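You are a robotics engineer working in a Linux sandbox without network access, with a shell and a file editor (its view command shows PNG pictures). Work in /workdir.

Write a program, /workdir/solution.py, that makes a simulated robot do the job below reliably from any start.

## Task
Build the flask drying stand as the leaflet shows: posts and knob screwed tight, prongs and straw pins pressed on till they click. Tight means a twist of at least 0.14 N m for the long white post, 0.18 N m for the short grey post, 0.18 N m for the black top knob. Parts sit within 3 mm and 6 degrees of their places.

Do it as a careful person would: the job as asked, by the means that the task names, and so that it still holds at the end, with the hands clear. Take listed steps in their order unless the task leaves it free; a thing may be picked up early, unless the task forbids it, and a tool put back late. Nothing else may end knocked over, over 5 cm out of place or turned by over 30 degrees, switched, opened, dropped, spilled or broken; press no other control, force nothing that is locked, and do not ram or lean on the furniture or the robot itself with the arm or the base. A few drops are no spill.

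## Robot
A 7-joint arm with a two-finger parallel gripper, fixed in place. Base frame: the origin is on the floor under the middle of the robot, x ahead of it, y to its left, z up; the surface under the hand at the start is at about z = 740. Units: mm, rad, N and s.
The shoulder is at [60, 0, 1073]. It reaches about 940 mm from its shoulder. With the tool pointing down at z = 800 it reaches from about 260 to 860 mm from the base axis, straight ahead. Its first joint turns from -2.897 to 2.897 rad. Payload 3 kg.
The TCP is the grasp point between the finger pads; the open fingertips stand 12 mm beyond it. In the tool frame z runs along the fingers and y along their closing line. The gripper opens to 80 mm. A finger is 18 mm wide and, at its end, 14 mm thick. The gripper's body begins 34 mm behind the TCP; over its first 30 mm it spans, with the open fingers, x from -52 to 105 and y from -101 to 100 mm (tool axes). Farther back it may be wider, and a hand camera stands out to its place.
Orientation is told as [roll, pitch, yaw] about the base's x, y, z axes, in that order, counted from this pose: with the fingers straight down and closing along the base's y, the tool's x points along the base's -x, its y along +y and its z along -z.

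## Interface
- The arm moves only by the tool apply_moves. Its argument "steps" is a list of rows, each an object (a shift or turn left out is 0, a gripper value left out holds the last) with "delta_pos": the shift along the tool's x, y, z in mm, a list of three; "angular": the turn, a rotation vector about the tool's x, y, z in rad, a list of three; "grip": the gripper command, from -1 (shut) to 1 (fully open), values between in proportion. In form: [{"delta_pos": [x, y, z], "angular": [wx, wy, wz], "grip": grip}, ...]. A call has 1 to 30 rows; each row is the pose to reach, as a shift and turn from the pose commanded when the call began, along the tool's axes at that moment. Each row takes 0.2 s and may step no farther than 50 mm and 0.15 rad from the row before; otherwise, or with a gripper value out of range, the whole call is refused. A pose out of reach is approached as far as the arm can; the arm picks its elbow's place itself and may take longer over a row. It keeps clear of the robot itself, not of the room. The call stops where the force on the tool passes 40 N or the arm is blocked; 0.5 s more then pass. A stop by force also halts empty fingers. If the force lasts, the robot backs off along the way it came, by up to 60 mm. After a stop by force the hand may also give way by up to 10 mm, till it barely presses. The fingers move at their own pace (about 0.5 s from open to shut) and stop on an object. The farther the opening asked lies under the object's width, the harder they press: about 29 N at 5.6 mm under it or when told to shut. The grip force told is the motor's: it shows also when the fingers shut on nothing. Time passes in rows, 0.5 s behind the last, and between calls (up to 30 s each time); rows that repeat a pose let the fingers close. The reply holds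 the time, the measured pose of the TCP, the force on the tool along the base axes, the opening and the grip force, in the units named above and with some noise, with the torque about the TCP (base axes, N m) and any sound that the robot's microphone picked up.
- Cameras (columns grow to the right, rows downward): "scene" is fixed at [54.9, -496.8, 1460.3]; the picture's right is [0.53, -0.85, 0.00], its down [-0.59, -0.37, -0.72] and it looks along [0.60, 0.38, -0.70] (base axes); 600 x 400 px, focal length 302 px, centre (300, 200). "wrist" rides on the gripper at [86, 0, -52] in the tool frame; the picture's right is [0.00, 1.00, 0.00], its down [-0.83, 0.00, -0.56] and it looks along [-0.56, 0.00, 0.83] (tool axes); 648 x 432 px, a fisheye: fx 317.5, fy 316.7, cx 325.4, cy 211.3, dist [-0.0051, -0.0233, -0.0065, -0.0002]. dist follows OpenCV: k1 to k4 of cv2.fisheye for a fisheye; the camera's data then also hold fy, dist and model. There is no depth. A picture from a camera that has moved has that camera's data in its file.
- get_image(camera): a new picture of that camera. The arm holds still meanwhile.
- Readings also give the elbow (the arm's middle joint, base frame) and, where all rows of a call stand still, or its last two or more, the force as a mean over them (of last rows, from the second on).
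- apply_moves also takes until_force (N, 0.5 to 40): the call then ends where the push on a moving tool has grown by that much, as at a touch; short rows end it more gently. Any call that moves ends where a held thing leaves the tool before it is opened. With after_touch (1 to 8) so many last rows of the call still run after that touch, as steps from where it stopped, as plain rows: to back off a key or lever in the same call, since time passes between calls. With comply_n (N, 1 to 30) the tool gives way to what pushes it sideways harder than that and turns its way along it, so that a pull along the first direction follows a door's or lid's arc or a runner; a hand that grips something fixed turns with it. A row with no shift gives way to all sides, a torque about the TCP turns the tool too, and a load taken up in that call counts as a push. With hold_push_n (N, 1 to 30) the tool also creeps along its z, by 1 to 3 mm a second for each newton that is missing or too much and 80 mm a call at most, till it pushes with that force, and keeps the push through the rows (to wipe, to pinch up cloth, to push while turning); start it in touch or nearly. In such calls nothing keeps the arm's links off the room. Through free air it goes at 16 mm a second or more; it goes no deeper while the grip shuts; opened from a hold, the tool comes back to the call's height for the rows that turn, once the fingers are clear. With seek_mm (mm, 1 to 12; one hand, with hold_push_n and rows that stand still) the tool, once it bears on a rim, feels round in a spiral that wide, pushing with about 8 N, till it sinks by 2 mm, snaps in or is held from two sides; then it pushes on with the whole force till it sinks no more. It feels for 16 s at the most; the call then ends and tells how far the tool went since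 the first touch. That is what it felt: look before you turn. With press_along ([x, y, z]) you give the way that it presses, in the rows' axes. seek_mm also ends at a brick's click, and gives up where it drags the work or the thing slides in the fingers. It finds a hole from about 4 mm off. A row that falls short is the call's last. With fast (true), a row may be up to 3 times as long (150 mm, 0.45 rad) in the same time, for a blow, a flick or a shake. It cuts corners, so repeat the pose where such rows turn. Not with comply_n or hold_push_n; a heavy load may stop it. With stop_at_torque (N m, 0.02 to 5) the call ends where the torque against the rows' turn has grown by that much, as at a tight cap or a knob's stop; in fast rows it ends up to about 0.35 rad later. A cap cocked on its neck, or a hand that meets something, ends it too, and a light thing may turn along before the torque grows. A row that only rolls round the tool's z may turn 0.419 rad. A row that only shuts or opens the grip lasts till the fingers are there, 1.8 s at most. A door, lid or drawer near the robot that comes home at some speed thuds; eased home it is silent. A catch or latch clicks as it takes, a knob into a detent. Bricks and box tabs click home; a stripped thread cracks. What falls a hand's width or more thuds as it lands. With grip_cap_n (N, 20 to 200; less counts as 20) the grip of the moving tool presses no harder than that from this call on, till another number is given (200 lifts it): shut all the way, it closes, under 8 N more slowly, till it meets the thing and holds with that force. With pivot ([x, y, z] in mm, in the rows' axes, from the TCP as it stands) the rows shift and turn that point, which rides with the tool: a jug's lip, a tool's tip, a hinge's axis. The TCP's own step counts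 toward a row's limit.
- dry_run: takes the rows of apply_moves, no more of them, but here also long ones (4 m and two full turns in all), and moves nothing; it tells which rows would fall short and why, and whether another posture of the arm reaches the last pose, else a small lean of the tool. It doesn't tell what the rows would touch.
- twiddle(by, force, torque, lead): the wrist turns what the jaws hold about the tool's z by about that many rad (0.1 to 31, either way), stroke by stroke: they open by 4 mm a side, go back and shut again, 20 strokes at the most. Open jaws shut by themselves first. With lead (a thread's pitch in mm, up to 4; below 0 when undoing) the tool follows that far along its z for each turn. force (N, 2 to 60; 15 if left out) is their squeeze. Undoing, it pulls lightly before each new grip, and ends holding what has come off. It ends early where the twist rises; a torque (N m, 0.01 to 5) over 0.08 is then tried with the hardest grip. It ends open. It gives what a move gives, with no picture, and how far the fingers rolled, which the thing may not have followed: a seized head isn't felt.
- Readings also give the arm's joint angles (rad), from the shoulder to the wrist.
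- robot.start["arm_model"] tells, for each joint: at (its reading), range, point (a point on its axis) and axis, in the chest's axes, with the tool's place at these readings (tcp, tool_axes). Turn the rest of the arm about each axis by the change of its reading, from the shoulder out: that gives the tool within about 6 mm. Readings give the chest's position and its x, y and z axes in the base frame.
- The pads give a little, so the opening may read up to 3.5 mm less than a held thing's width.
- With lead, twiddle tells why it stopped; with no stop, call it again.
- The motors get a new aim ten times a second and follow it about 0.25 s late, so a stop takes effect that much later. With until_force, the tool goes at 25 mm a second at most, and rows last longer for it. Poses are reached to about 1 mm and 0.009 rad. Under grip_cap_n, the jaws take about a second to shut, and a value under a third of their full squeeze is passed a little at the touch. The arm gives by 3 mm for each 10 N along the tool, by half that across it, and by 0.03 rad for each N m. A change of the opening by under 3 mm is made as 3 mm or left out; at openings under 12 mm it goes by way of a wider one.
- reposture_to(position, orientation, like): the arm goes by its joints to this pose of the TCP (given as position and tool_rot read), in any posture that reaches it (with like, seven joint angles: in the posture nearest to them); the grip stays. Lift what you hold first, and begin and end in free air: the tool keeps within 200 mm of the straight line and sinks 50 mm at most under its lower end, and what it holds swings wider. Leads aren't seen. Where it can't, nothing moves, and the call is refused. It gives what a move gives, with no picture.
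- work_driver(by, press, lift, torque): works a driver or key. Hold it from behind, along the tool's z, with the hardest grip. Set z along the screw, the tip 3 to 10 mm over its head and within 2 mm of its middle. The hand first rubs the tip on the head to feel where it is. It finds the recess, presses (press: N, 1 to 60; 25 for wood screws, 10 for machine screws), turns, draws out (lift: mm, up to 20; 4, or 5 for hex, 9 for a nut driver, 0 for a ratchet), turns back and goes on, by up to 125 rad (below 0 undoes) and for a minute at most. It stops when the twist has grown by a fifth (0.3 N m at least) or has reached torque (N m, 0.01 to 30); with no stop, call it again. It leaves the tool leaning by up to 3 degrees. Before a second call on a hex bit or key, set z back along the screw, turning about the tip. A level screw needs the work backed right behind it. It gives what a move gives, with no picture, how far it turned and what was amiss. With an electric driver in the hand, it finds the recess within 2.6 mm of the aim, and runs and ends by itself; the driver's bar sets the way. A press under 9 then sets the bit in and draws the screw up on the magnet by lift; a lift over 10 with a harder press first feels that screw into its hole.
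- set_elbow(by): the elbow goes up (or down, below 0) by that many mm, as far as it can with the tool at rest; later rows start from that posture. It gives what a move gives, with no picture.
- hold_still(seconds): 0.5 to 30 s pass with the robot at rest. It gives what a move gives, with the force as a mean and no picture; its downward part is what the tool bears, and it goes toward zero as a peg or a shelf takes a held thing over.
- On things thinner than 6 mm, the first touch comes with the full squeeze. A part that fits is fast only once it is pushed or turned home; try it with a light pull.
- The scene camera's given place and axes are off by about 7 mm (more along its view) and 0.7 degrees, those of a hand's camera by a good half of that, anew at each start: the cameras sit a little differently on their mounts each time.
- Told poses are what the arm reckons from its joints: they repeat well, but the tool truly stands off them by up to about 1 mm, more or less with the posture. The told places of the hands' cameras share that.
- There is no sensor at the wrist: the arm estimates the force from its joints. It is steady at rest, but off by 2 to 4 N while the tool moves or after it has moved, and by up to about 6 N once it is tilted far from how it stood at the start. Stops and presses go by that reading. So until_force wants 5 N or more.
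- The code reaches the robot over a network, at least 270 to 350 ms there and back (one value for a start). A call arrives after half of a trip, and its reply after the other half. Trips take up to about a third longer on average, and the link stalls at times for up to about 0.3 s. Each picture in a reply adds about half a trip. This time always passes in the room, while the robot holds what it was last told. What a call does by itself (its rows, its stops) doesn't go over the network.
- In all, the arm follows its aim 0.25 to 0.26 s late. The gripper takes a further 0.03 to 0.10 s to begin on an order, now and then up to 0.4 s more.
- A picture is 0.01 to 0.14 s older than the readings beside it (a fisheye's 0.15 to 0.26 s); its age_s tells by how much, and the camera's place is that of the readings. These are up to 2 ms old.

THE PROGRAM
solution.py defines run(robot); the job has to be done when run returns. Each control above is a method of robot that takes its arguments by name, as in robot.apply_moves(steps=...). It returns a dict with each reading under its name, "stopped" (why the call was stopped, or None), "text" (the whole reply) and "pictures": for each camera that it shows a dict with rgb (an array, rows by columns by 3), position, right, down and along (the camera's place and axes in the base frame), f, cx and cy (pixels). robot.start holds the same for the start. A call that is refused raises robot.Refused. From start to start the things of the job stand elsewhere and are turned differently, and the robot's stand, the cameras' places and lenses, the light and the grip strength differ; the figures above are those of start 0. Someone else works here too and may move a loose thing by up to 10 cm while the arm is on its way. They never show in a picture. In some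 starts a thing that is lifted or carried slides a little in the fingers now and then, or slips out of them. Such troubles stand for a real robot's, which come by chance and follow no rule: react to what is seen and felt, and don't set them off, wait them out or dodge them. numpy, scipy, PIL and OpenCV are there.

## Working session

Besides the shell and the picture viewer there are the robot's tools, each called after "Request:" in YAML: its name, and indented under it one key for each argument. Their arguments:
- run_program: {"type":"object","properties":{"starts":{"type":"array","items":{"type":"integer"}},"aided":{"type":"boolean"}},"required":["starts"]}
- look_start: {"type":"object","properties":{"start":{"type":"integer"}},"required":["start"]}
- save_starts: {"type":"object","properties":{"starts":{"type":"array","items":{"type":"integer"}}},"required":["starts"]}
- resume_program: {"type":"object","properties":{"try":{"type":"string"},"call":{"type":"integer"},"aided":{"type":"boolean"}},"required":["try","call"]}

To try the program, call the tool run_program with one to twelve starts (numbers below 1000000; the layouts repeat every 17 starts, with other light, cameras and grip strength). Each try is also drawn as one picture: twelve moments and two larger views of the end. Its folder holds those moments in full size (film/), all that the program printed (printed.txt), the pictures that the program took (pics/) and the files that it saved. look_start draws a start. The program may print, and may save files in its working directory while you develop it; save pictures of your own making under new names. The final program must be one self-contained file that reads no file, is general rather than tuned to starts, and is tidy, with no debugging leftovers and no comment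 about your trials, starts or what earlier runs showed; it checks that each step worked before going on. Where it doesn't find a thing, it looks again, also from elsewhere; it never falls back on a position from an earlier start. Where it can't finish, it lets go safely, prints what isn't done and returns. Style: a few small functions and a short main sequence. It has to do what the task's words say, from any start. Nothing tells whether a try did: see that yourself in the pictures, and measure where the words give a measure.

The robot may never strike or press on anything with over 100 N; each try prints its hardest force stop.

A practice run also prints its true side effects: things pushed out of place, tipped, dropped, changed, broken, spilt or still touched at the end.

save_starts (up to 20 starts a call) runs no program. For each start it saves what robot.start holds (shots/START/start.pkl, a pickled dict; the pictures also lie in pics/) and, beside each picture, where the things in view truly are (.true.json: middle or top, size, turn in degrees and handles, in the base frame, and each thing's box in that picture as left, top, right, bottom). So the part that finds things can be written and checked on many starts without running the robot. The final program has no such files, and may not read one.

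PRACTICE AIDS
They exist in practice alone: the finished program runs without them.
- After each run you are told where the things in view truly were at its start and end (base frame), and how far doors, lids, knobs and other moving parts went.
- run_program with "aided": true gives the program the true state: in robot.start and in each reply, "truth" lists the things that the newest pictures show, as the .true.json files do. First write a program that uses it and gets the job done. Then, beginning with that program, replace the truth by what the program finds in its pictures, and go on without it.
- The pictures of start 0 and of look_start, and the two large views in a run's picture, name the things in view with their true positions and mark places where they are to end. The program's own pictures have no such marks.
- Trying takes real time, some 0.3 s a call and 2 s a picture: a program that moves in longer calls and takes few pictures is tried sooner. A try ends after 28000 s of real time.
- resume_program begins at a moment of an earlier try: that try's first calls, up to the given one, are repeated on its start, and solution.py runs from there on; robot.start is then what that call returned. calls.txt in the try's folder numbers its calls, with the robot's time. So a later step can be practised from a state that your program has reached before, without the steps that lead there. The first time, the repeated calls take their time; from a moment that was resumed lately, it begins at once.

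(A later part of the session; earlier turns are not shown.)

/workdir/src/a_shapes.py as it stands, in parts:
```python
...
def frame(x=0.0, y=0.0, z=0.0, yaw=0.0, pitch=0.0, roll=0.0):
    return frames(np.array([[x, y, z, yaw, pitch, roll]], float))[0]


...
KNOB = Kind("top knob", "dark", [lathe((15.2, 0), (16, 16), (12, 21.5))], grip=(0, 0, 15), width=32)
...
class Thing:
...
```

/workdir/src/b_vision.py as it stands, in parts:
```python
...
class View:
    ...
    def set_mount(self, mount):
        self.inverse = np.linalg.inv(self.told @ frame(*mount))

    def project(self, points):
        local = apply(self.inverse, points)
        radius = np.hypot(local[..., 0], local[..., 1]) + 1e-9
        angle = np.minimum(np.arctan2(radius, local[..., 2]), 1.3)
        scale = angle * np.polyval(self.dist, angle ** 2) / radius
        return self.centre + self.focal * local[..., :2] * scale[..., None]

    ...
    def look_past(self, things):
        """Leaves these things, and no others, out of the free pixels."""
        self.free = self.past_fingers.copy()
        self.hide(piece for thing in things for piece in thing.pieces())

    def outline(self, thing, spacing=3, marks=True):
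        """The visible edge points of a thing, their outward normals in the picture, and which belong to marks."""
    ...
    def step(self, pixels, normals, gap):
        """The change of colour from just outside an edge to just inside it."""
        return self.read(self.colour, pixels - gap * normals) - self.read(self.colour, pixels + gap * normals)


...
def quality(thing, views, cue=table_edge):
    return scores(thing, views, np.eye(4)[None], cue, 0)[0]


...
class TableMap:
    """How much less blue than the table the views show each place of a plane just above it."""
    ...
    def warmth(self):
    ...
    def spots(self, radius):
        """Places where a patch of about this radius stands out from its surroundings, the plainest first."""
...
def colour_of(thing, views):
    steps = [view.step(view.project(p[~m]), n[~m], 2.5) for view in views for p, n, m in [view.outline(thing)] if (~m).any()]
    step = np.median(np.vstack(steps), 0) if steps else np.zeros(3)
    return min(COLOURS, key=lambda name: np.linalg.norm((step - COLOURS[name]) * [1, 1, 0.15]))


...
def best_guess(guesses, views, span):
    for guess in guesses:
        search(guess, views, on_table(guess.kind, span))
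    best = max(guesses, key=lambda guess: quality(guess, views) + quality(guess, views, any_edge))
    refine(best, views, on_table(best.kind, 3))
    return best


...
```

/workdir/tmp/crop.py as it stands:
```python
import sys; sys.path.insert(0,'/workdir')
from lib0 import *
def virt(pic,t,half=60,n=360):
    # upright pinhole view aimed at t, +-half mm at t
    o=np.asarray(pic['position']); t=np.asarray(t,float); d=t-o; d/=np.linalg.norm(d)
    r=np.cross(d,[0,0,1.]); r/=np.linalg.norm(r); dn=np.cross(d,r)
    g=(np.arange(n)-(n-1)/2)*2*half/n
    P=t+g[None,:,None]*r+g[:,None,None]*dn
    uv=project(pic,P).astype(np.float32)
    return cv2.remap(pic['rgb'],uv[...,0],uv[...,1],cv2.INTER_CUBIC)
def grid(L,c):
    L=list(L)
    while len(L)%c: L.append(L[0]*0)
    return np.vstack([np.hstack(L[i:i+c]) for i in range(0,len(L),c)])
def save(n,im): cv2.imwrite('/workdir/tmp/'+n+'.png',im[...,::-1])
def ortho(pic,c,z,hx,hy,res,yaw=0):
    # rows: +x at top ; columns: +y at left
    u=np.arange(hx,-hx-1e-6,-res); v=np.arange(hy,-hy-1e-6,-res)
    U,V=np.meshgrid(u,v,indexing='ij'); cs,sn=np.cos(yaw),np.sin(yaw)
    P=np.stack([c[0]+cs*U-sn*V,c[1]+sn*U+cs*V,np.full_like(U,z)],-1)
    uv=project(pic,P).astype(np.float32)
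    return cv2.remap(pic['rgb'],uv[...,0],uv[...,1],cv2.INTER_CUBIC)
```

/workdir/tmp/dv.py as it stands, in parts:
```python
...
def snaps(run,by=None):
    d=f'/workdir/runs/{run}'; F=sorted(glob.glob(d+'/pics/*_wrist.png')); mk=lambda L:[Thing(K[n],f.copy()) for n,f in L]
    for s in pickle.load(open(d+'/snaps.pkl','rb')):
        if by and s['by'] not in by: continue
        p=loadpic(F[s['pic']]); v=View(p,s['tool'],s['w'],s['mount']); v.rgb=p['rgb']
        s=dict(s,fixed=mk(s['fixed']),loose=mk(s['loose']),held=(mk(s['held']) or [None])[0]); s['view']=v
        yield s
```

View /workdir/start0/pics/000_scene.png

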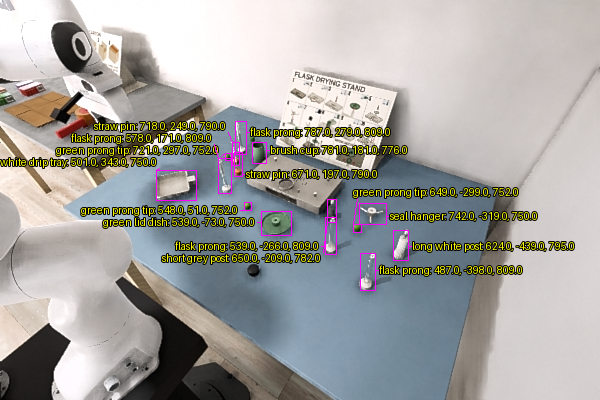

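```bash
cd /workdir && for s in 1 2 3 4 7 8; do echo == $s; grep -E "carry_out|\] !|held thing|thud" runs/020_start$s/log.txt | sed -E 's/ +/ /g' | grep -v "out of its reach" | cut -c1-70 | awk '{printf "%s | ", $0} END {print ""}' | sed -E "s/> carry_out //g; s/\[ ?([0-9]+) p ?[0-9]+ t ?([0-9]+)\.[0-9]\]/\1:\2s/g" | cut -c1-1800; done
```

```text
== 1
22:36s (0, 'drip tray') | 73:157s (1, 'long white post') | 144:283s (2, 'lid dish') | 163:318s (3, 'short grey post') | 214:408s (4, 'seal hanger') | 234:446s (5, 'top knob') | 307:585s (6, 'brush cup') | 326:624s (7, 'straw pin') | 345:655s (8, 'straw pin') | 365:689s (9, 'flask prong') | 400:747s (9, 'flask prong') | 410:770s ! line_up the arm did not get through: stopped in  | 410:770s ! carry_out the arm did not get through: stopped i | 431:804s (9, 'flask prong') | 441:826s ! line_up the arm did not get through: stopped in  | 441:826s ! carry_out the arm did not get through: stopped i | 462:860s (10, 'flask prong') | 498:922s (10, 'flask prong') | 508:944s ! line_up the arm did not get through: stopped in  | 508:944s ! carry_out the arm did not get through: stopped i | 529:977s (10, 'flask prong') | 539:996s ! line_up the arm did not get through: stopped in  | 539:996s ! carry_out the arm did not get through: stopped i | 560:1029s (11, 'flask prong') | 596:1088s (11, 'flask prong') | 623:1141s ! line_up the arm did not get through: stopped in  | 623:1141s ! carry_out the arm did not get through: stopped i | 644:1175s (11, 'flask prong') | 654:1197s ! line_up the arm did not get through: stopped in  | 654:1197s ! carry_out the arm did not get through: stopped i | 675:1231s (12, 'flask prong') | 710:1292s (12, 'flask prong') | 710:1292s ! fetch no flask prong is to be seen | 710:1292s ! carry_out no flask prong is to be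 seen | 726:1317s (12, 'flask prong') | 726:1317s ! fetch no flask prong is to be seen | 726:1317s ! carry_out no flask prong is to be seen | 742:1342s (13, 'prong tip') | 778:1404s (13, 'prong tip') | 789:1424s apply 15 [ 720. -197.9 961.1] [ 0.01 0.01 -0.42] F | 789:1424s ! line_up the prong tip slipped out of the fingers | 789:1424s ! carry_out the 
== 2
22:38s (0, 'drip tray') | 56:127s (1, 'long white post') | 113:226s (2, 'lid dish') | 132:262s (3, 'short grey post') | 210:396s (4, 'seal hanger') | 229:433s (5, 'top knob') | 308:585s (6, 'brush cup') | 328:624s (7, 'straw pin') | 364:681s (7, 'straw pin') | 374:703s ! line_up the arm did not get through: stopped in  | 374:703s ! carry_out the arm did not get through: stopped i | 395:739s (7, 'straw pin') | 405:762s ! line_up the arm did not get through: stopped in  | 405:762s ! carry_out the arm did not get through: stopped i | 426:797s (8, 'straw pin') | 462:861s (8, 'straw pin') | 462:861s ! fetch no straw pin is to be seen | 462:861s ! carry_out no straw pin is to be seen | 478:885s (8, 'straw pin') | 478:885s ! fetch no straw pin is to be seen | 478:885s ! carry_out no straw pin is to be seen | 494:910s (9, 'flask prong') | 529:973s (9, 'flask prong') | 541:1002s ! line_up the arm did not get through: stopped in  | 541:1002s ! carry_out the arm did not get through: stopped i | 562:1038s (9, 'flask prong') | 573:1060s ! line_up the arm did not get through: stopped in  | 573:1060s ! carry_out the arm did not get through: stopped i | 594:1095s (10, 'flask prong') | 630:1157s (10, 'flask prong') | 640:1181s ! line_up the arm did not get through: stopped in  | 640:1181s ! carry_out the arm did not get through: stopped i | 661:1215s (10, 'flask prong') | 671:1234s ! line_up the arm did not get through: stopped in  |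 671:1234s ! carry_out the arm did not get through: stopped i | 692:1268s (11, 'flask prong') | 727:1327s (11, 'flask prong') | 737:1349s ! line_up the arm did not get through: stopped in  | 737:1349s ! carry_out the arm did not get through: stopped i | 758:1384s (11, 'flask prong') | 768:1405s ! line_up the arm did not get through: stopped in  | 768:1405s !
== 3
22:39s (0, 'drip tray') | 78:188s ! line_up the drip tray slid in the fingers | 78:188s ! carry_out the drip tray slid in the fingers | 100:229s (0, 'drip tray') | 121:306s (1, 'long white post') | 183:424s (2, 'lid dish') | 202:462s (3, 'short grey post') | 254:558s (4, 'seal hanger') | 273:594s (5, 'top knob') | 347:743s (6, 'brush cup') | 364:778s (7, 'straw pin') | 385:817s (8, 'straw pin') | 422:879s (8, 'straw pin') | 422:879s ! fetch no straw pin is to be seen | 422:879s ! carry_out no straw pin is to be seen | 438:906s (8, 'straw pin') | 438:906s ! fetch no straw pin is to be seen | 438:906s ! carry_out no straw pin is to be seen | 454:933s (9, 'flask prong') | 489:999s (9, 'flask prong') | 500:1024s ! line_up the arm did not get through: stopped in  | 500:1024s ! carry_out the arm did not get through: stopped i | 521:1061s (9, 'flask prong') | 531:1084s ! line_up the arm did not get through: stopped in  | 531:1084s ! carry_out the arm did not get through: stopped i | 552:1122s (10, 'flask prong') | 587:1183s (10, 'flask prong') | 598:1210s ! line_up the arm did not get through: stopped in  | 598:1210s ! carry_out the arm did not get through: stopped i | 600:1215s apply 15 [ 743.8 244. 1005.6] [ 0. -0.01 0.35] F [ | 600:1215s ! set_aside the flask prong slipped out of the fin | 600:1215s ! recover the flask prong slipped out of the finge | 
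== 4
22:40s (0, 'drip tray') | 73:164s (1, 'long white post') | 132:274s (2, 'lid dish') | 151:313s (3, 'short grey post') | 220:437s (4, 'seal hanger') | 239:475s (5, 'top knob') | 315:624s (6, 'brush cup') | 333:661s (7, 'straw pin') | 352:695s (8, 'straw pin') | 372:730s (9, 'flask prong') | 407:793s (9, 'flask prong') | 417:816s ! line_up the arm did not get through: stopped in  | 417:816s ! carry_out the arm did not get through: stopped i | 438:854s (9, 'flask prong') | 448:877s ! line_up the arm did not get through: stopped in  | 448:877s ! carry_out the arm did not get through: stopped i | 469:914s (10, 'flask prong') | 505:978s (10, 'flask prong') | 516:1003s ! line_up the arm did not get through: stopped in  | 516:1003s ! carry_out the arm did not get through: stopped i | 537:1040s (10, 'flask prong') | 548:1063s ! line_up the arm did not get through: stopped in  | 548:1063s ! carry_out the arm did not get through: stopped i | 569:1098s (11, 'flask prong') | 604:1162s (11, 'flask prong') | 614:1183s ! line_up the arm did not get through: stopped in  | 614:1183s ! carry_out the arm did not get through: stopped i | 635:1220s (11, 'flask prong') | 645:1244s ! line_up the arm did not get through: stopped in  | 645:1244s ! carry_out the arm did not get through: stopped i | 666:1282s (12, 'flask prong') | 701:1346s (12, 'flask prong') | 701:1346s ! fetch no flask prong is to be seen | 701:1346s ! carry_out no flask prong is to be seen | 717:1372s (12, 'flask prong') | 717:1372s ! fetch no flask prong is to be seen | 717:1372s ! carry_out no flask prong is to be seen | 733:1399s (13, 'prong tip') | 768:1462s (13, 'prong tip') | 784:1491s ! line_up the arm did not get through: stopped in  | 784:1491s ! carry_out the arm did not get through: stopped i | 806:1532s (13, 'prong
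== 7
50:149s (0, 'drip tray') | 99:269s (1, 'long white post') | 145:357s (2, 'lid dish') | 164:395s (3, 'short grey post') | 216:494s (4, 'seal hanger') | 227:516s ! line_up the seal hanger slid in the fingers | 227:516s ! carry_out the seal hanger slid in the fingers | 263:592s (4, 'seal hanger') | 274:637s apply 18 [ 604.2 -322.7 1010.7] [ 0. -0. -0.97] F  | 274:637s ! line_up the seal hanger slipped out of the finge | 274:637s ! carry_out the seal hanger slipped out of the fin | 290:663s (4, 'seal hanger') | 310:716s (5, 'top knob') | 310:716s ! fetch the top knob cannot be reached | 310:716s ! carry_out the top knob cannot be reached | 354:808s (5, 'top knob') | 354:808s ! fetch the top knob cannot be reached | 354:808s ! carry_out the top knob cannot be reached | 384:883s (5, 'top knob') | 384:883s ! fetch the top knob cannot be reached | 384:883s ! carry_out the top knob cannot be reached | 
== 8
22:38s (0, 'drip tray') | 58:137s (1, 'long white post') | 111:231s (2, 'lid dish') | 130:268s (3, 'short grey post') | 183:362s (4, 'seal hanger') | 202:398s (5, 'top knob') | 213:417s ! line_up the top knob slid in the fingers | 213:417s ! carry_out the top knob slid in the fingers | 236:457s (5, 'top knob') | 247:482s ! line_up the top knob slid in the fingers | 247:482s ! carry_out the top knob slid in the fingers | 270:523s (5, 'top knob') | 344:664s (6, 'brush cup') | 362:701s (7, 'straw pin') | 381:733s (8, 'straw pin') | 400:765s (9, 'flask prong') | 435:822s (9, 'flask prong') | 445:845s ! line_up the arm did not get through: stopped in  | 445:845s ! carry_out the arm did not get through: stopped i | 466:880s (9, 'flask prong') | 476:901s ! line_up the arm did not get through: stopped in  | 476:901s ! carry_out the arm did not get through: stopped i | 497:936s (10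, 'flask prong') | 510:964s ! line_up the flask prong slid in the fingers | 510:964s ! carry_out the flask prong slid in the fingers | 531:997s (10, 'flask prong') | 566:1055s (10, 'flask prong') | 576:1079s ! line_up the arm did not get through: stopped in  | 576:1079s ! carry_out the arm did not get through: stopped i | 597:1112s (11, 'flask prong') | 632:1170s (11, 'flask prong') | 659:1225s ! line_up the arm did not get through: stopped in  | 659:1225s ! carry_out the arm did not get through: stopped i | 680:1260s (11, 'flask prong') | 690:1281s ! line_up the arm did not get through: stopped in  | 690:1281s ! carry_out the arm did not get through: stopped i | 711:1316s (12, 'flask prong') | 723:1340s ! line_up the flask prong slid in the fingers | 723:1340s ! carry_out the flask prong slid in the fingers | 
```

```bash
cd /workdir && cat runs/020_start7/printed.txt | head -30; head -c 1500 runs/020_start7/calls.txt; ls runs/020_start2/pics | sed -n 40,75p | tr '\n' ' '
```

```text
Trying again: the seal hanger slid in the fingers.
Trying again: the seal hanger slipped out of the fingers.
Trying again: the top knob cannot be reached.
Trying again: the top knob cannot be reached.
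Trying again: the top knob cannot be reached.
Stopped: the top knob could not be fitted.
Not done: top knob, brush cup, straw pin, straw pin, flask prong, flask prong, flask prong, flask prong, prong tip, prong tip, prong tip, prong tip.
1 1.0 s apply_moves
2 4.2 s apply_moves
3 4.6 s get_image
4 7.5 s apply_moves
5 7.9 s get_image
6 10.8 s apply_moves
7 11.1 s get_image
8 13.2 s apply_moves
9 13.6 s get_image
10 16.5 s apply_moves
11 16.9 s get_image
12 20.0 s apply_moves
13 20.4 s get_image
14 25.5 s apply_moves
15 25.9 s get_image
16 29.6 s apply_moves
17 29.9 s get_image
18 35.4 s apply_moves
19 36.5 s apply_moves
20 36.9 s get_image
21 40.3 s apply_moves
22 40.8 s get_image
23 72.0 s apply_moves
24 73.9 s apply_moves
25 78.0 s apply_moves
26 78.3 s get_image
27 81.2 s apply_moves
28 81.5 s get_image
29 85.1 s apply_moves
30 85.5 s get_image
31 88.3 s apply_moves
32 88.6 s get_image
33 91.6 s apply_moves
34 92.1 s get_image
35 95.8 s apply_moves
36 96.1 s get_image
37 127.3 s apply_moves
38 128.6 s apply_moves
39 132.4 s apply_moves
40 132.8 s get_image
41 136.4 s apply_moves
42 136.8 s get_image
43 139.8 s apply_moves
44 140.2 s get_image
45 142.3 s apply_moves
46 142.6 s get_image
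47 145.5 s apply_moves
48 145.9 s get_image
49 149.0 s apply_moves
50 149.4 s get_image
51 180.9 s apply_moves
52 185.0 s apply_moves
53 185.3 s get_image
54 187.7 s apply_moves
55 188.1 s get_image
56 190.0 s apply_moves
57 191.5 s apply_moves
58 192.8 s apply_moves
59 194.3 s apply_moves
60 197.8 s apply_moves
61 198.1 s get_image
62 200.0 s apply_moves
63 202.0 s apply_moves
64 203.5 s apply_moves
65 205.2 s apply_moves
66 207.3 s apply_moves
67 210.8 s apply_moves
68 211.3 s get_image
69 213.5 s apply_moves
70 213.9 s get_074_wrist.png 077_wrist.json 077_wrist.png 084_wrist.json 084_wrist.png 086_wrist.json 086_wrist.png 1003_wrist.json 1003_wrist.png 1007_wrist.json 1007_wrist.png 1015_wrist.json 1015_wrist.png 1017_wrist.json 1017_wrist.png 1019_wrist.json 1019_wrist.png 1021_wrist.json 1021_wrist.png 1023_wrist.json 1023_wrist.png 1025_wrist.json 1025_wrist.png 1028_wrist.json 1028_wrist.png 1030_wrist.json 1030_wrist.png 1036_wrist.json 1036_wrist.png 1038_wrist.json 1038_wrist.png 1048_wrist.json 1048_wrist.png 142_wrist.json 142_wrist.png 144_wrist.json 
```

```bash
cd /workdir && sed -i "s|F=sorted(glob.glob(d+'/pics/\*_wrist.png'))|F=sorted(glob.glob(d+'/pics/*_wrist.png'),key=lambda f:int(os.path.basename(f).split('_')[0]))|" tmp/dv.py && W=170 tmp/lg 020_start1 "carry_out (9" 34 && W=170 tmp/lg 020_start1 "carry_out (13" 34 | tail -12
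```

```text
[ 365 p 55 t 689.7] > carry_out (9, 'flask prong')
[ 365 p 55 t 689.7] > fetch 
[ 365 p 55 t 689.7] > pick_up ('flask prong', ([ 709.86, -115.45, 740. ]), (0, 0), ([ 709.86, -115.45, 858. , -0.18, 0. ]), ([771. , -29.74, 896. , 1.35, 0. ]), 16)
[ 366 p 55 t 691.4] apply 1 [667.4 137. 903.2] [0. 0.07 1.8 ] F [-2. 0. -1.] Tz 0.02 w 30.0 j [ 0.04 -0.13 0.79 -1.47] 
[ 367 p 55 t 696.6] apply 22 [ 710.2 -115.7 978.1] [-0. 0.01 -0.17] F [-2. 2. -0.] Tz -0.04 w 30.0 j [-0.28 0.14 1.01 -0.09] 
[ 368 p 56 t 696.6] pic
[ 368 p 56 t 696.6] < target [ 710.58 -115.47 740. ] 0.0
[ 369 p 56 t 699.0] apply 5 [ 710.6 -116.1 903. ] [-0. 0.01 -0.17] F [-1. 1. 0.] Tz 0.0 w 30.0 j [-0.29 0.2 0.87 -0.12] 
[ 370 p 57 t 699.0] pic
[ 370 p 57 t 699.0] < target [ 710.27 -115.03 740. ] 0.0
[ 371 p 57 t 701.1] apply 4 [ 710.4 -115.1 870. ] [-0. 0.01 -0.17] F [-1. 0. 1.] Tz 0.04 w 30.0 j [-0.27 0.21 0.81 -0.13] 
[ 372 p 57 t 702.5] apply 3 [ 710.2 -114.9 857.9] [-0. 0.01 -0.17] F [-2. 0. 1.] Tz 0.05 w 30.0 j [-0.27 0.22 0.79 -0.13] 
[ 373 p 57 t 703.8] apply 1 [ 710.2 -114.9 858.1] [-0. 0.01 -0.17] F [-2. 0. 1.] Tz 0.05 w 11.0 j [-0.27 0.22 0.79 -0.13] 
[ 374 p 57 t 705.2] apply 3 [ 710.2 -114.9 872.8] [-0. 0.01 -0.17] F [-1. 1. -1.] Tz 0.05 w 11.0 j [-0.27 0.21 0.81 -0.13] 
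[ 374 p 57 t 705.2] < fetch 1.3544607589609032 [ -0.92 0.24 118.1 ]
[ 374 p 57 t 705.2] > line_up 
[ 375 p 57 t 709.6] apply 18 [771.6 -30. 938.7] [0.01 0.01 1.35] F [-2. -0. 0.] Tz -0.06 w 11.0 j [ 0.01 -0.01 1.03 -1.39] 
[ 376 p 58 t 709.6] pic
[ 376 p 58 t 709.6] > see_held 
[ 376 p 58 t 709.6] < see_held True [ -1.87 -0.01 118.09]
[ 377 p 58 t 711.7] apply 3 [771.2 -30.7 913.8] [0.01 0.01 1.35] F [-1. 0. 0.] Tz 0.03 w 11.0 j [ 0.01 -0.01 0.98 -1.39] 
[ 378 p 59 t 711.7] pic
[ 378 p 59 t 711.7] > see_held 
[ 378 p 59 t 711.7] < see_held True [ -1.91 -0.21 118.09]
[ 379 p 59 t 713.5] apply 2 [771.2 -30.7 913.7] [0.01 0.01 1.35] F [-1. 0. 0.] Tz 0.03 w 11.0 j [ 0.01 -0.01 0.98 -1.39] 
[ 379 p 59 t 713.5] < line_up [771.11 -30.36 896.1 1.35 0.01] [ -1.91 -0.21 118.09]
[ 379 p 59 t 713.5] < base [725.68 82.3 740. ] 0.0078
[ 379 p 59 t 713.5] > engage 
[ 380 p 59 t 716.7] apply 12 {'until_force': 10} [771.9 -30.6 897.2] [0.01 0.01 1.35] F [-4. 0. 6.] Tz 0.07 w 11.0 j [ 0.01 -0.02 0.96 -1.39] 
[ 381 p 59 t 718.3] apply 4 {'hold_push_n': 16} [772.4 -30.5 897. ] [0. 0.01 1.35] F [-3. 0. 15.] Tz 0.07 w 11.0 j [ 0.01 -0.02 0.95 -1.39] 
[ 382 p 59 t 719.9] apply 4 {'hold_push_n': 22} [772.5 -30.6 896.2] [0. 0. 1.35] F [-7. 0. 22.] Tz 0.13 w 11.0 j [ 0.02 -0.02 0.94 -1.39] heard: snap
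[ 383 p 59 t 722.0] apply 1 [771.5 -30.4 896. ] [-0. 0. 1.36] F [-2. 0. -1.] Tz 0.08 w 30.0 j [ 0.02 -0.02 0.94 -1.39] 
[ 384 p 59 t 723.8] apply 5 [770.7 -30.2 927.5] [0.01 0. 1.36] F [-1. 0. 0.] Tz 0.08 w 30.0 j [ 0.02 -0.01 1. -1.39] 
[ 384 p 59 t 723.8] ! carry_out the arm did not get through: out of its reach
[ 384 p 59 t 723.8] > recover 
[ 756 p168 t1367.4] > see_held 
[ 756 p168 t1367.4] < see_held True [-2.65 0.61 13.3 ]
[ 757 p168 t1369.2] apply 2 [770. -31.7 934.9] [0. 0. 0.65] F [0. 2. 0.] Tz 0.04 w 19.4 j [-1.68 -1.3 1.51 -0.15] 
[ 757 p168 t1369.2] < line_up [769.71 -31.93 919.3 0.66 -0. ] [-2.65 0.61 13.3 ]
[ 757 p168 t1369.2] < base [725.51 81.8 740. ] 0.0084
[ 757 p168 t1369.2] > engage 
[ 758 p168 t1372.0] apply 11 {'until_force': 10} [770.5 -31.4 928.1] [ 0. -0. 0.65] F [-2. 1. 1.] Tz 0.07 w 19.4 j [-1.67 -1.33 1.51 -0.15] TOUCH10 
[ 759 p168 t1374.0] apply 7 {'until_force': 10} [771.2 -30.8 927.4] [ 0. -0. 0.65] F [0. 1. 1.] Tz 0.01 w 19.4 j [-1.67 -1.33 1.51 -0.15] TOUCH6 
[ 760 p168 t1375.6] apply 4 {'hold_push_n': 16} [771.4 -30.7 918.3] [ 0. -0. 0.65] F [-4. 1. 18.] Tz 0.05 w 19.4 j [-1.68 -1.33 1.5 -0.15] 
[ 761 p168 t1377.4] apply 1 [771.3 -30.7 918.2] [0. 0. 0.65] F [-1. 1. 0.] Tz -0.03 w 39.5 j [-1.68 -1.33 1.5 -0.15] 
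[ 762 p168 t1379.2] apply 5 [770.9 -30.8 954.8] [0. 0. 0.65] F [-0. 1. -1.] Tz -0.01 w 39.5 j [-1.65 -1.29 1.54 -0.16] 
[ 762 p168 t1379.2] ! carry_out the arm did not get through: out of its reach
```

```bash
cd /workdir && W=170 tmp/lg 020_start7 "carry_out (5" 12; grep -n "top knob" runs/020_start7/log.txt | head; grep -n "< base" runs/020_start7/log.txt | head -3; W=170 tmp/before 020_start7 "carry_out (0" 22
```

```text
[ 310 p 72 t 716.2] > carry_out (5, 'top knob')
[ 310 p 72 t 716.2] > fetch 
[ 310 p 72 t 716.2] ! fetch the top knob cannot be reached
[ 310 p 72 t 716.2] ! carry_out the top knob cannot be reached
[ 310 p 72 t 716.2] > recover 
[ 311 p 72 t 725.0] apply 1 [ 764.1 -119.9 991. ] [ 0. -0. 0.25] F [-1. 0. 1.] Tz -0.02 w 62.5 j [-0.4 0.25 1.14 -0.55] 
[ 312 p 72 t 727.0] apply 5 [ 763.8 -120.1 1036.2] [ 0. -0. 0.25] F [ 0. -1. -1.] Tz -0.03 w 62.5 j [-0.4 0.23 1.23 -0.54] 
[ 312 p 72 t 727.0] > take_stock 
[ 313 p 72 t 728.3] apply 1 [ 763.9 -120. 1036.1] [ 0. -0. 0.25] F [ 0. -1. -1.] Tz -0.04 w 80.0 j [-0.4 0.23 1.23 -0.54] 
[ 314 p 72 t 729.5] apply 2 [ 763.9 -120.2 1060.2] [ 0. -0. 0.25] F [-0. -0. -0.] Tz -0.02 w 80.0 j [-0.44 0.25 1.29 -0.55] 
[ 315 p 72 t 733.2] apply 14 [ 499.9 330.4 1079.8] [-0. 0.3 0. ] F [-0. 3. -0.] Tz 0.06 w 80.0 j [-0.14 0.18 1.43 0.53] 
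[ 316 p 73 t 733.2] pic
[ 317 p 73 t 736.4] apply 9 [ 519.5 -0.6 1079.7] [0. 0.3 0. ] F [ 1. 1. -3.] Tz -0.03 w 80.0 j [-0.39 -0.03 1.43 0.02] 
68:[  50 p 22 t 149.0] <   top knob [ 521.55 -533.65  740.  ] 0.0
378:[ 263 p 60 t 592.0] <   top knob [ 631.05 -120.61  740.  ] 0.0
430:[ 290 p 68 t 663.1] <   top knob [ 633.42 -121.08  740.  ] 0.0
466:[ 310 p 72 t 716.2] > carry_out (5, 'top knob')
468:[ 310 p 72 t 716.2] ! fetch the top knob cannot be reached
469:[ 310 p 72 t 716.2] ! carry_out the top knob cannot be reached
527:[ 354 p 90 t 808.3] <   top knob [ 634.54 -121.53  740.  ] 0.0
529:[ 354 p 90 t 808.3] > carry_out (5, 'top knob')
531:[ 354 p 90 t 808.3] ! fetch the top knob cannot be reached
532:[ 354 p 90 t 808.3] ! carry_out the top knob cannot be reached
52:[  50 p 22 t 149.0] < base [ 724.3  -120.57  740.  ] 0.0003660624918499296 leaflet [ 873.47 -146.58  740.  ] mount [-0.02  1.87  3.36  0.   -0.    0.  ]
138:[  94 p 32 t 256.7] < base [ 724.3  -120.57  740.  ] 0.0004
170:[ 113 p 36 t 294.4] < base [ 724.58 -120.63  740.  ] 0.0004
[ 47 p 20 t 145.5] apply 9 [ 730.1 -129.9 1060.6] [ 0. 0. -0.6] F [-1. 0. 0.] Tz 0.07 w 80.0 j [-0.52 0.24 1.23 0.27] 
[ 48 p 21 t 145.5] pic
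[ 49 p 21 t 149.0] apply 9 [ 710.4 200.1 1060.6] [ 0. -0. -0.6] F [-0. 1. 1.] Tz 0.12 w 80.0 j [-0.4 0.18 1.21 0.8 ] 
[ 50 p 22 t 149.0] pic
[ 50 p 22 t 149.0] < base [ 724.3 -120.57 740. ] 0.0003660624918499296 leaflet [ 873.47 -146.58 740. ] mount [-0.02 1.87 3.36 0. -0. 0. ]
[ 50 p 22 t 149.0] < drip tray [411.91 197.11 740. ] 1.24
[ 50 p 22 t 149.0] < lid dish [537.89 -26.18 740. ] 0.0
[ 50 p 22 t 149.0] < prong tip [798.23 180.81 740. ] 0.0
[ 50 p 22 t 149.0] < prong tip [624.85 289.9 740. ] 0.0
[ 50 p 22 t 149.0] < prong tip [ 537.19 -144.64 740. ] 0.0
[ 50 p 22 t 149.0] < prong tip [ 479.77 -223.49 740. ] 0.0
[ 50 p 22 t 149.0] < straw pin [665.11 123.46 740. ] 0.0
[ 50 p 22 t 149.0] < straw pin [588.06 92.59 740. ] 0.0
[ 50 p 22 t 149.0] < long white post [ 412.51 -432.52 740. ] 0.0
[ 50 p 22 t 149.0] < seal hanger [ 559.33 -388.01 740. ] 0.21
[ 50 p 22 t 149.0] < flask prong [699.81 239.31 740. ] 0.0
[ 50 p 22 t 149.0] < flask prong [ 806.97 -439.07 740. ] 0.0
[ 50 p 22 t 149.0] < flask prong [940.3 188.97 740. ] 0.0
[ 50 p 22 t 149.0] < flask prong [ 612.49 -511.87 740. ] 0.0
[ 50 p 22 t 149.0] < short grey post [ 746.44 -314.89 740. ] 0.0
[ 50 p 22 t 149.0] < top knob [ 521.55 -533.65 740. ] 0.0
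[ 50 p 22 t 149.0] < brush cup [813.69 270.11 740. ] 0.0
[ 50 p 22 t 149.0] > carry_out (0, 'drip tray')
[ 50 p 22 t 149.0] > pick_up ('lid dish', ([537.89, -26.18, 740. ]), (0, 0), ([537.89, -26.18, 757. , 0.12, 0. ]), ([ 360. , -284. , 757. , -0.76, 0. ]), 25)
```

```bash
cd /workdir/tmp && cat > t14.py <<'E'
from dv import *
S=[s for s in snaps('020_start7',['look_from']) if 54<s['pic']<=60 or s['pic']<=6]
print([s['pic'] for s in S])
ims=[s['view'].rgb[::-1,::-1] for s in S]
save('a',tile([ims[k] for k in (2,3,7,8,9,10)],2))
E
python t14.py; cat crop.py
```

```text
[1, 2, 3, 4, 5, 6, 55, 56, 57, 58, 59, 60]
import sys; sys.path.insert(0,'/workdir')
from lib0 import *
def virt(pic,t,half=60,n=360):
    # upright pinhole view aimed at t, +-half mm at t
    o=np.asarray(pic['position']); t=np.asarray(t,float); d=t-o; d/=np.linalg.norm(d)
    r=np.cross(d,[0,0,1.]); r/=np.linalg.norm(r); dn=np.cross(d,r)
    g=(np.arange(n)-(n-1)/2)*2*half/n
    P=t+g[None,:,None]*r+g[:,None,None]*dn
    uv=project(pic,P).astype(np.float32)
    return cv2.remap(pic['rgb'],uv[...,0],uv[...,1],cv2.INTER_CUBIC)
def grid(L,c):
    L=list(L)
    while len(L)%c: L.append(L[0]*0)
    return np.vstack([np.hstack(L[i:i+c]) for i in range(0,len(L),c)])
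def save(n,im): cv2.imwrite('/workdir/tmp/'+n+'.png',im[...,::-1])
def ortho(pic,c,z,hx,hy,res,yaw=0):
    # rows: +x at top ; columns: +y at left
    u=np.arange(hx,-hx-1e-6,-res); v=np.arange(hy,-hy-1e-6,-res)
    U,V=np.meshgrid(u,v,indexing='ij'); cs,sn=np.cos(yaw),np.sin(yaw)
    P=np.stack([c[0]+cs*U-sn*V,c[1]+sn*U+cs*V,np.full_like(U,z)],-1)
    uv=project(pic,P).astype(np.float32)
    return cv2.remap(pic['rgb'],uv[...,0],uv[...,1],cv2.INTER_CUBIC)
```

View /workdir/tmp/a.png

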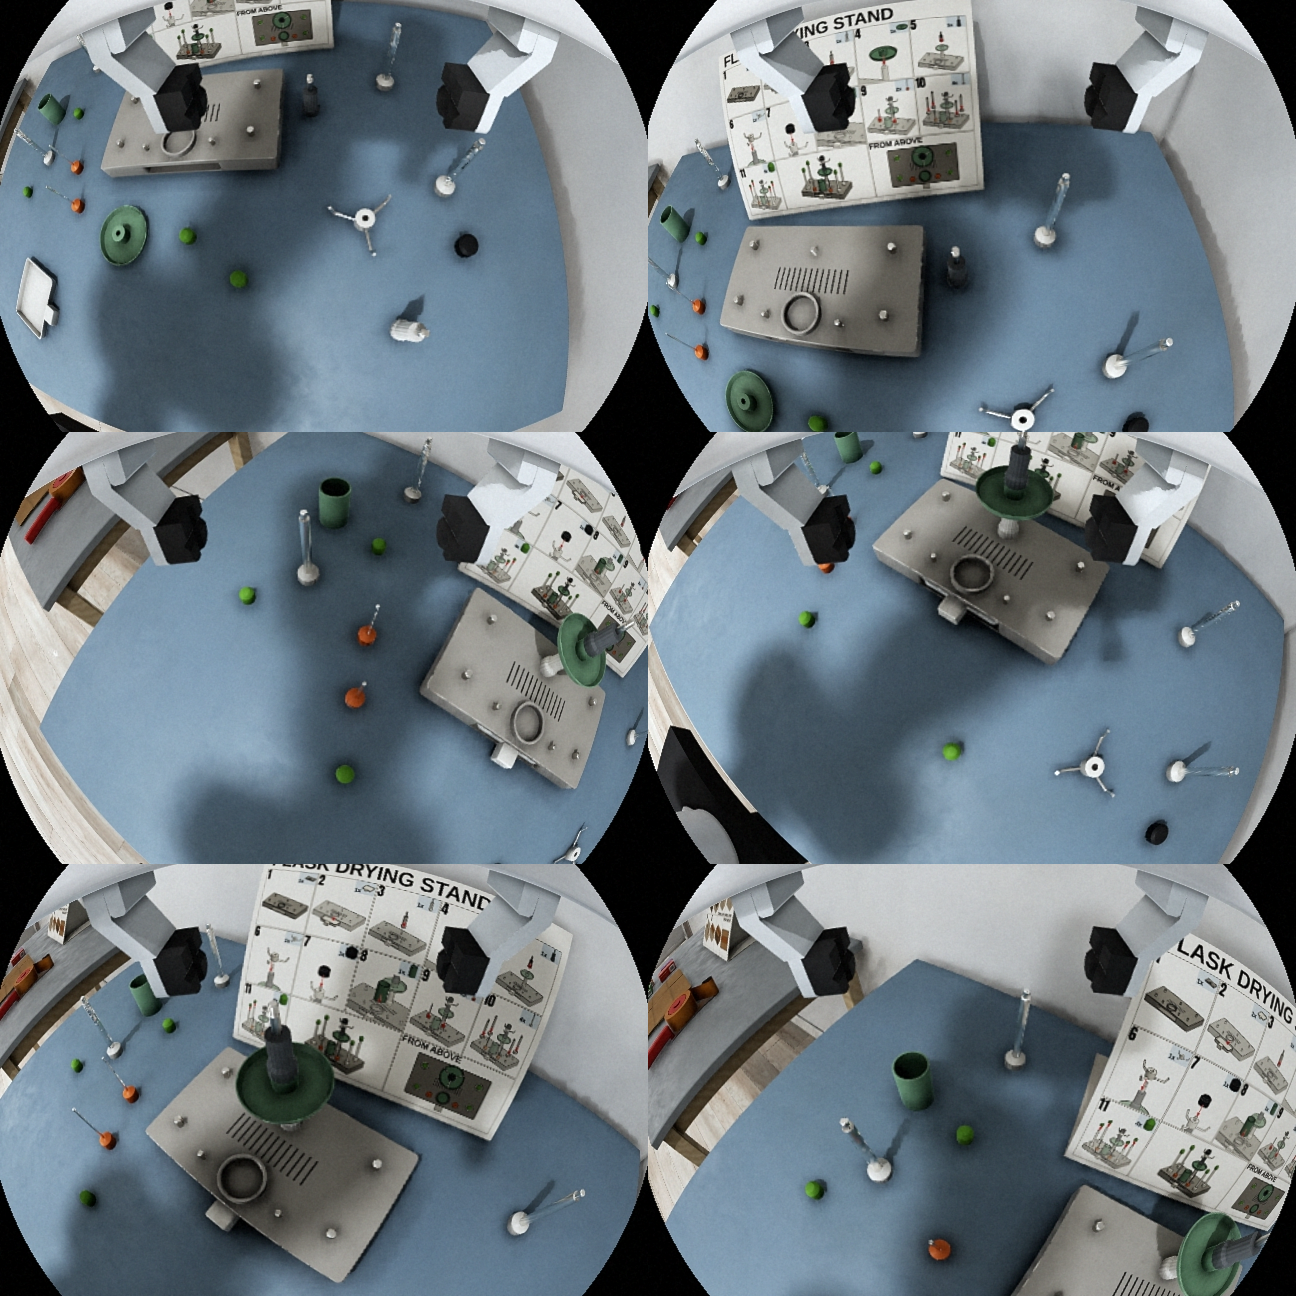

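```bash
cd /workdir/tmp && cat > t14.py <<'E'
from dv import *
S=list(snaps('020_start7',['look_from']))
print([s['pic'] for s in S])
for lo,hi in ((1,6),(49,54),(49,60),(73,78)):
    G=[s for s in S if lo<=s['pic']<=hi]; views=[s['view'] for s in G]; ref=[s for s in S if s['pic']==max(lo,11)][0]
    for v in views: v.set_mount(ref['mount']); v.look_past(ref['fixed'])
    tm=TableMap(views,10)
    sp=tm.spots(KNOB.radius); d=[np.hypot(x-521,y+533) for x,y in sp]; print(lo,hi,'rank',np.argmin(d),min(d),len(sp))
    t=best_guess([Thing(KNOB,frame(521,-533,740))],views,16)
    steps = [view.step(view.project(p[~m]), n[~m], 2.5) for view in views for p, n, m in [view.outline(t)] if (~m).any()]
    print(t.at,quality(t,views),quality(t,views,any_edge),colour_of(t,views),np.median(np.vstack(steps),0))
    t=best_guess([Thing(KNOB,frame(631,-121,740))],views,16)
    print(t.at,quality(t,views),quality(t,views,any_edge),colour_of(t,views),[len(v.outline(t)[0]) for v in views])
w=tm.warmth(); save('a',np.repeat(np.clip(128+w[::-1,::-1]*300,0,255).astype(np.uint8)[...,None],3,2).repeat(2,0).repeat(2,1))
E
python t14.py; cat t7.py
```

```text
[1, 2, 3, 4, 5, 6, 7, 8, 9, 10, 11, 12, 13, 14, 15, 16, 17, 18, 19, 20, 21, 22, 49, 50, 51, 52, 53, 54, 55, 56, 57, 58, 59, 60, 63, 64, 65, 66, 67, 68, 73, 74, 75, 76, 77, 78, 79, 80, 81, 82, 83, 84, 85, 86, 87, 88, 89, 90, 91, 92, 93, 94, 95, 96, 97, 98, 99, 100, 101, 102, 103, 104, 105, 106, 107, 108]
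1 6 rank 12 3.1622776601683795 60
[ 521.33 -533.73  740.  ] 0.16328514405879482 0.9286568825024764 dark [ 0.1  -0.07 -1.34]
[ 652.33 -123.67  740.  ] 0.0 0.0 dark [0, 0, 0, 0, 0, 0]
49 54 rank 11 3.1622776601683795 48
[ 521.32 -533.65  740.  ] 0.19979428435707913 0.9289695576567554 dark [ 0.11 -0.08 -1.37]
[ 648.32 -122.49  740.  ] 0.0 0.0 dark [0, 0, 0, 0, 0, 0]
49 60 rank 11 3.1622776601683795 50
[ 521.41 -533.58  740.  ] 0.19490760482019848 0.948594070414272 dark [ 0.11 -0.07 -1.36]
[ 633.05 -119.93  740.  ] 0.27654206737875936 0.725696887782064 dark [3, 2, 2, 3, 4, 3, 0, 4, 0, 0, 0, 0]
73 78 rank 10 3.1622776601683795 54
[ 521.65 -534.07  740.  ] 0.17972974296260094 0.926623362285535 dark [ 0.11 -0.07 -1.3 ]
[ 642.41 -123.78  740.  ] 0.393753382563591 0.5518699323125394 light [0, 0, 2, 2, 0, 2]
from dv import *
import time
W=[s.kind for s in STEPS]
for s in eval(sys.argv[1]):
    V,B=survey_of(s); V=V[:6]; t0=time.time()
    for v in V: v.look_past([B])
    L=best_guess([Thing(LEAFLET,B.frame@frame(145,y,0)) for y in (-60,0,60)],V,50)
    for v in V: v.look_past([B,L])
    M=TableMap(V,10); F=find_parts(M,V,[B,L],W); T=truth(s)
    d=[min([np.linalg.norm(f.at[:2]-t['centre'][:2]) for t in T if NAMES[t['name']] is f.kind]+[99]) for f in F]
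    print(s,len(F),round(time.time()-t0,1),np.round(d).astype(int))
    pickle.dump([(t.kind.name,t.frame) for t in [B,L]+F],open(f'w{s}.pkl','wb')); np.save(f'in{s}.npy',M.inland)
```

View /workdir/tmp/a.png

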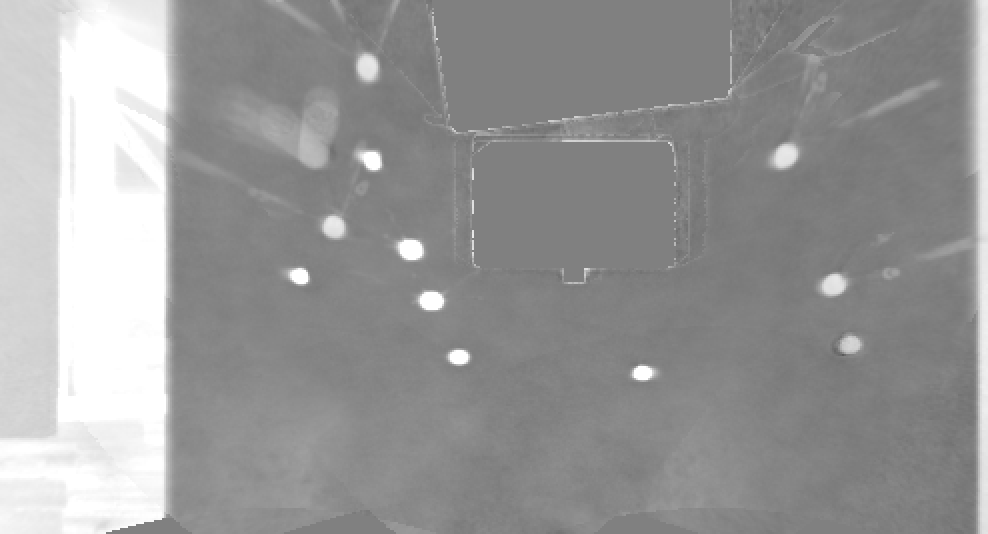

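```bash
cd /workdir && grep -n "apply" runs/020_start1/log.txt | awk 'NR%25==0' | sed -E 's/ +/ /g' | sed -E 's/.*\[ ?([0-9]+) p.*apply [0-9]+ (\{.*\})? ?(\[[^]]*\]).* j (\[[^]]*\]).*/\1 \3 \4/' | head -40; W=150 tmp/lg 020_start1 "carry_out (13" 8 2
cat > tmp/x_elbow.py <<'E'

def run(robot):
    r=robot.start; print(r['position'],r['joint angles'],r['elbow'])
    for by in (100,300,300):
        r=robot.set_elbow(by=by); print(r['time'],r['position'],r['tool_rot'],r['joint angles'],r['elbow'],r['stopped'],r['text'][:300])
E
cat src/[a-y]_*.py tmp/x_elbow.py > solution.py
```

```text
38 [ 456.1 -260.3 821. ] [-0.41 0.32 0.4 -0.23]
70 [629. 81.1 766. ] [-0.24 0.31 0.47 -0.07]
100 [764.2 81.3 898.3] [-0.35 0.28 0.95 -0.15]
127 [766.7 81.2 857.7] [-0.6 0.56 0.96 1.49]
154 [ 556.3 -156.4 772.6] [-0.19 0.26 0.36 -0.18]
185 [766. 81.1 933.7] [ 0.46 -0.34 1.03 -2.99]
210 [766.2 81.3 929.6] [ 0.49 -0.37 1.03 -3.16]
241 [ 761.1 -195.1 755.2] [-0.08 0.1 0.78 -0.06]
268 [765.9 81.4 969. ] [ 0.54 -0.37 1.11 -2.92]
293 [765.9 81.6 964.3] [ 0.55 -0.37 1.1 -2.93]
322 [679.9 80.1 854.5] [-0.21 0.04 -0. 0.19]
353 [800.9 308.8 825.3] [ 0.21 -0.28 1.07 -2.33]
384 [770.7 -30.2 927.5] [ 0.02 -0.01 1. -1.39]
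418 [ 648.4 -163.9 886.7] [-0.3 0.19 0.74 -0.14]
453 [ 520.3 -0.8 1080.4] [-0.25 -0.02 1.42 0.01]
487 [ 499. 330.1 1078.4] [-0.15 0.19 1.42 0.52]
524 [ 659.4 -330.1 1080.1] [-0.76 0.38 1.31 -0.71]
561 [ 661.4 329.4 1080.1] [-0.69 0.33 1.29 0.32]
595 [ 662.2 330.7 1079.8] [-0.76 0.38 1.31 0.3 ]
627 [ 646.6 -163.9 866.3] [-0.92 0.77 0.86 -0.49]
661 [ 649.8 -164.6 885.6] [-2.1 -0.83 0.95 0.52]
696 [680. 193.3 975.3] [-1.91 -0.85 1.22 1.02]
735 [ 499.6 -329.1 1079.6] [-1.19 -1.29 2.21 0.16]
769 [ 519.2 0.4 1079.1] [-1.24 -0.87 1.89 0.79]
807 [ 706.5 -245.5 873.9] [-1.64 -1.47 1.51 0.6 ]
843 [ 661. 329.7 1079.7] [-1.44 -1.25 1.76 1.04]
[ 778 p174 t1404.3] > carry_out (13, 'prong tip')
[ 778 p174 t1404.3] > fetch 
[ 778 p174 t1404.3] > pick_up ('prong tip', ([ 706.09, -245.63, 740. ]), (0, 0), ([ 706.09, -245.63, 754. , -0.36, 0. ]), ([771.34, -29.67, 920. , -0.
[ 779 p174 t1407.1] apply 1 [ 662.4 330.3 1081.5] [ 0. 0. -0.01] F [-1. 1. -1.] Tz 0.01 w 39.1 j [-1.5 -1.19 1.71 1.04] 
[ 780 p174 t1412.3] apply 22 [ 704.1 -244.3 871.3] [ 0. 0. -0.37] F [-0. 1. 0.] Tz 0.16 w 39.1 j [-1.66 -1.46 1.49 0.61] 
[ 781 p174 t1413.4] apply 1 [ 705.3 -245.9 874.4] [ 0. 0. -0.37] F [-2. 2. -1.] Tz 0.07 w 39.1 j [-1.65 -1.45 1.5 0.61] 
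[ 782 p175 t1413.4] pic
[ 782 p175 t1413.4] < target [ 706.44 -245.84 740. ] 0.0
[ 783 p175 t1415.7] apply 5 [ 706.1 -245.7 799.6] [ 0. 0. -0.37] F [-1. 2. -0.] Tz 0.05 w 39.1 j [-1.8 -1.46 1.35 0.6 ] 
```

Request:
resume_program:
  try: "020_start1"
  call: 779

```text
start 1: the program ran to its end; ended at 1411 s after 3 calls; force stops 6, the hardest at 59 N; side effects: none; picture: runs/021_start1/film.png
truly, at the start (base frame, mm): white drip tray middle [453.0, 302.0, 750.0], turned 62.0 degrees; green prong tip middle [585.0, 50.0, 752.0], turned -109.0 degrees; green prong tip middle [615.0, 481.0, 752.0], turned -41.0 degrees; green prong tip middle [706.0, -247.0, 752.0], turned -160.0 degrees; green prong tip middle [806.0, -247.0, 752.0], turned -13.0 degrees; brush cup middle [607.0, 541.0, 776.0], turned 95.0 degrees; green lid dish middle [556.0, -157.0, 750.0], turned 163.0 degrees; seal hanger middle [739.0, -351.0, 750.0], turned 68.0 degrees; flask prong middle [894.0, 384.0, 809.0], turned 13.0 degrees; flask prong middle [481.0, 501.0, 809.0], turned -121.0 degrees; flask prong middle [586.0, -286.0, 809.0], turned -57.0 degrees; flask prong middle [710.0, -116.0, 809.0], turned 102.0 degrees; straw pin middle [801.0, 307.0, 790.0], turned -115.0 degrees; straw pin middle [676.0, 319.0, 790.0], turned -78.0 degrees; long white post middle [828.0, -354.0, 795.0], turned 80.0 degrees; short grey post middle [597.0, -15.0, 782.0], turned -132.0 degrees
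truly, at the end (base frame, mm): white drip tray middle [684.0, 82.0, 758.0], turned -90.0 degrees; green prong tip middle [431.0, -92.0, 752.0], turned -128.0 degrees; green prong tip middle [615.0, 481.0, 752.0], turned -41.0 degrees; green prong tip middle [706.0, -247.0, 752.0], turned -160.0 degrees; green prong tip middle [771.0, -31.0, 918.0], turned 43.0 degrees; brush cup middle [676.0, 81.0, 814.0], turned -33.0 degrees; green lid dish middle [766.0, 81.0, 866.0], turned -173.0 degrees; seal hanger middle [754.0, 83.0, 938.0], turned -94.0 degrees; flask prong middle [680.0, 193.0, 848.0], turned -14.0 degrees; flask prong middle [681.0, -31.0, 848.0], turned -150.0 degrees; flask prong middle [770.0, 194.0, 848.0], turned -101.0 degrees; flask prong middle [771.0, -30.0, 848.0], turned -172.0 degrees; straw pin middle [667.0, 137.0, 828.0], turned -178.0 degrees; straw pin middle [668.0, 25.0, 828.0], turned -53.0 degrees; long white post middle [766.0, 82.0, 833.0], turned -39.0 degrees; short grey post middle [766.0, 82.0, 918.0], turned -156.0 degrees
[662.2, 330.1, 1081.2] [2.768, -1.169, -1.499, 1.361, -1.185, 1.714, 1.037] [359.0, -29.0, 1201.9]
1408.8 [661.9, 331.2, 1081.1] [0.005, 0.001, -0.005] [2.861, -0.726, -2.016, 1.41, -0.648, 1.405, 0.85] [308.1, 5.9, 1285.9] None time: 1408.8
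position: [661.9, 331.2, 1081.1]
tool_rot: [0.005, 0.001, -0.005]
force: [-2.3, 1.7, -0.1]
wrist_torque: [-0.13, -0.03, -0.04]
grip_width: 39.1
grasp_force: 0.0
joint angles: [2.861, -0.726, -2.016, 1.41, -0.648, 1.405, 0.85]
elbow: [308.1, 5.9, 1285.9]
chest position: [-0.0, 0.1, 1073.
1410.0 [662.1, 330.9, 1080.9] [0.003, 0.002, -0.007] [2.861, -0.726, -2.016, 1.41, -0.649, 1.405, 0.852] [308.1, 5.9, 1285.9] None time: 1410.0
position: [662.1, 330.9, 1080.9]
tool_rot: [0.003, 0.002, -0.007]
force: [-2.1, 1.6, -0.2]
wrist_torque: [-0.12, -0.01, -0.04]
grip_width: 39.1
grasp_force: 0.0
joint angles: [2.861, -0.726, -2.016, 1.41, -0.649, 1.405, 0.852]
elbow: [308.1, 5.9, 1285.9]
out of reach, approached as far 
1411.0 [662.1, 330.9, 1080.9] [0.003, 0.002, -0.007] [2.861, -0.726, -2.016, 1.41, -0.649, 1.405, 0.852] [308.1, 5.9, 1285.9] None time: 1411.0
position: [662.1, 330.9, 1080.9]
tool_rot: [0.003, 0.002, -0.007]
force: [-2.2, 1.5, -0.2]
wrist_torque: [-0.11, -0.01, -0.04]
grip_width: 39.1
grasp_force: 0.1
joint angles: [2.861, -0.726, -2.016, 1.41, -0.649, 1.405, 0.852]
elbow: [308.1, 5.9, 1285.9]
out of reach, approached as far
```

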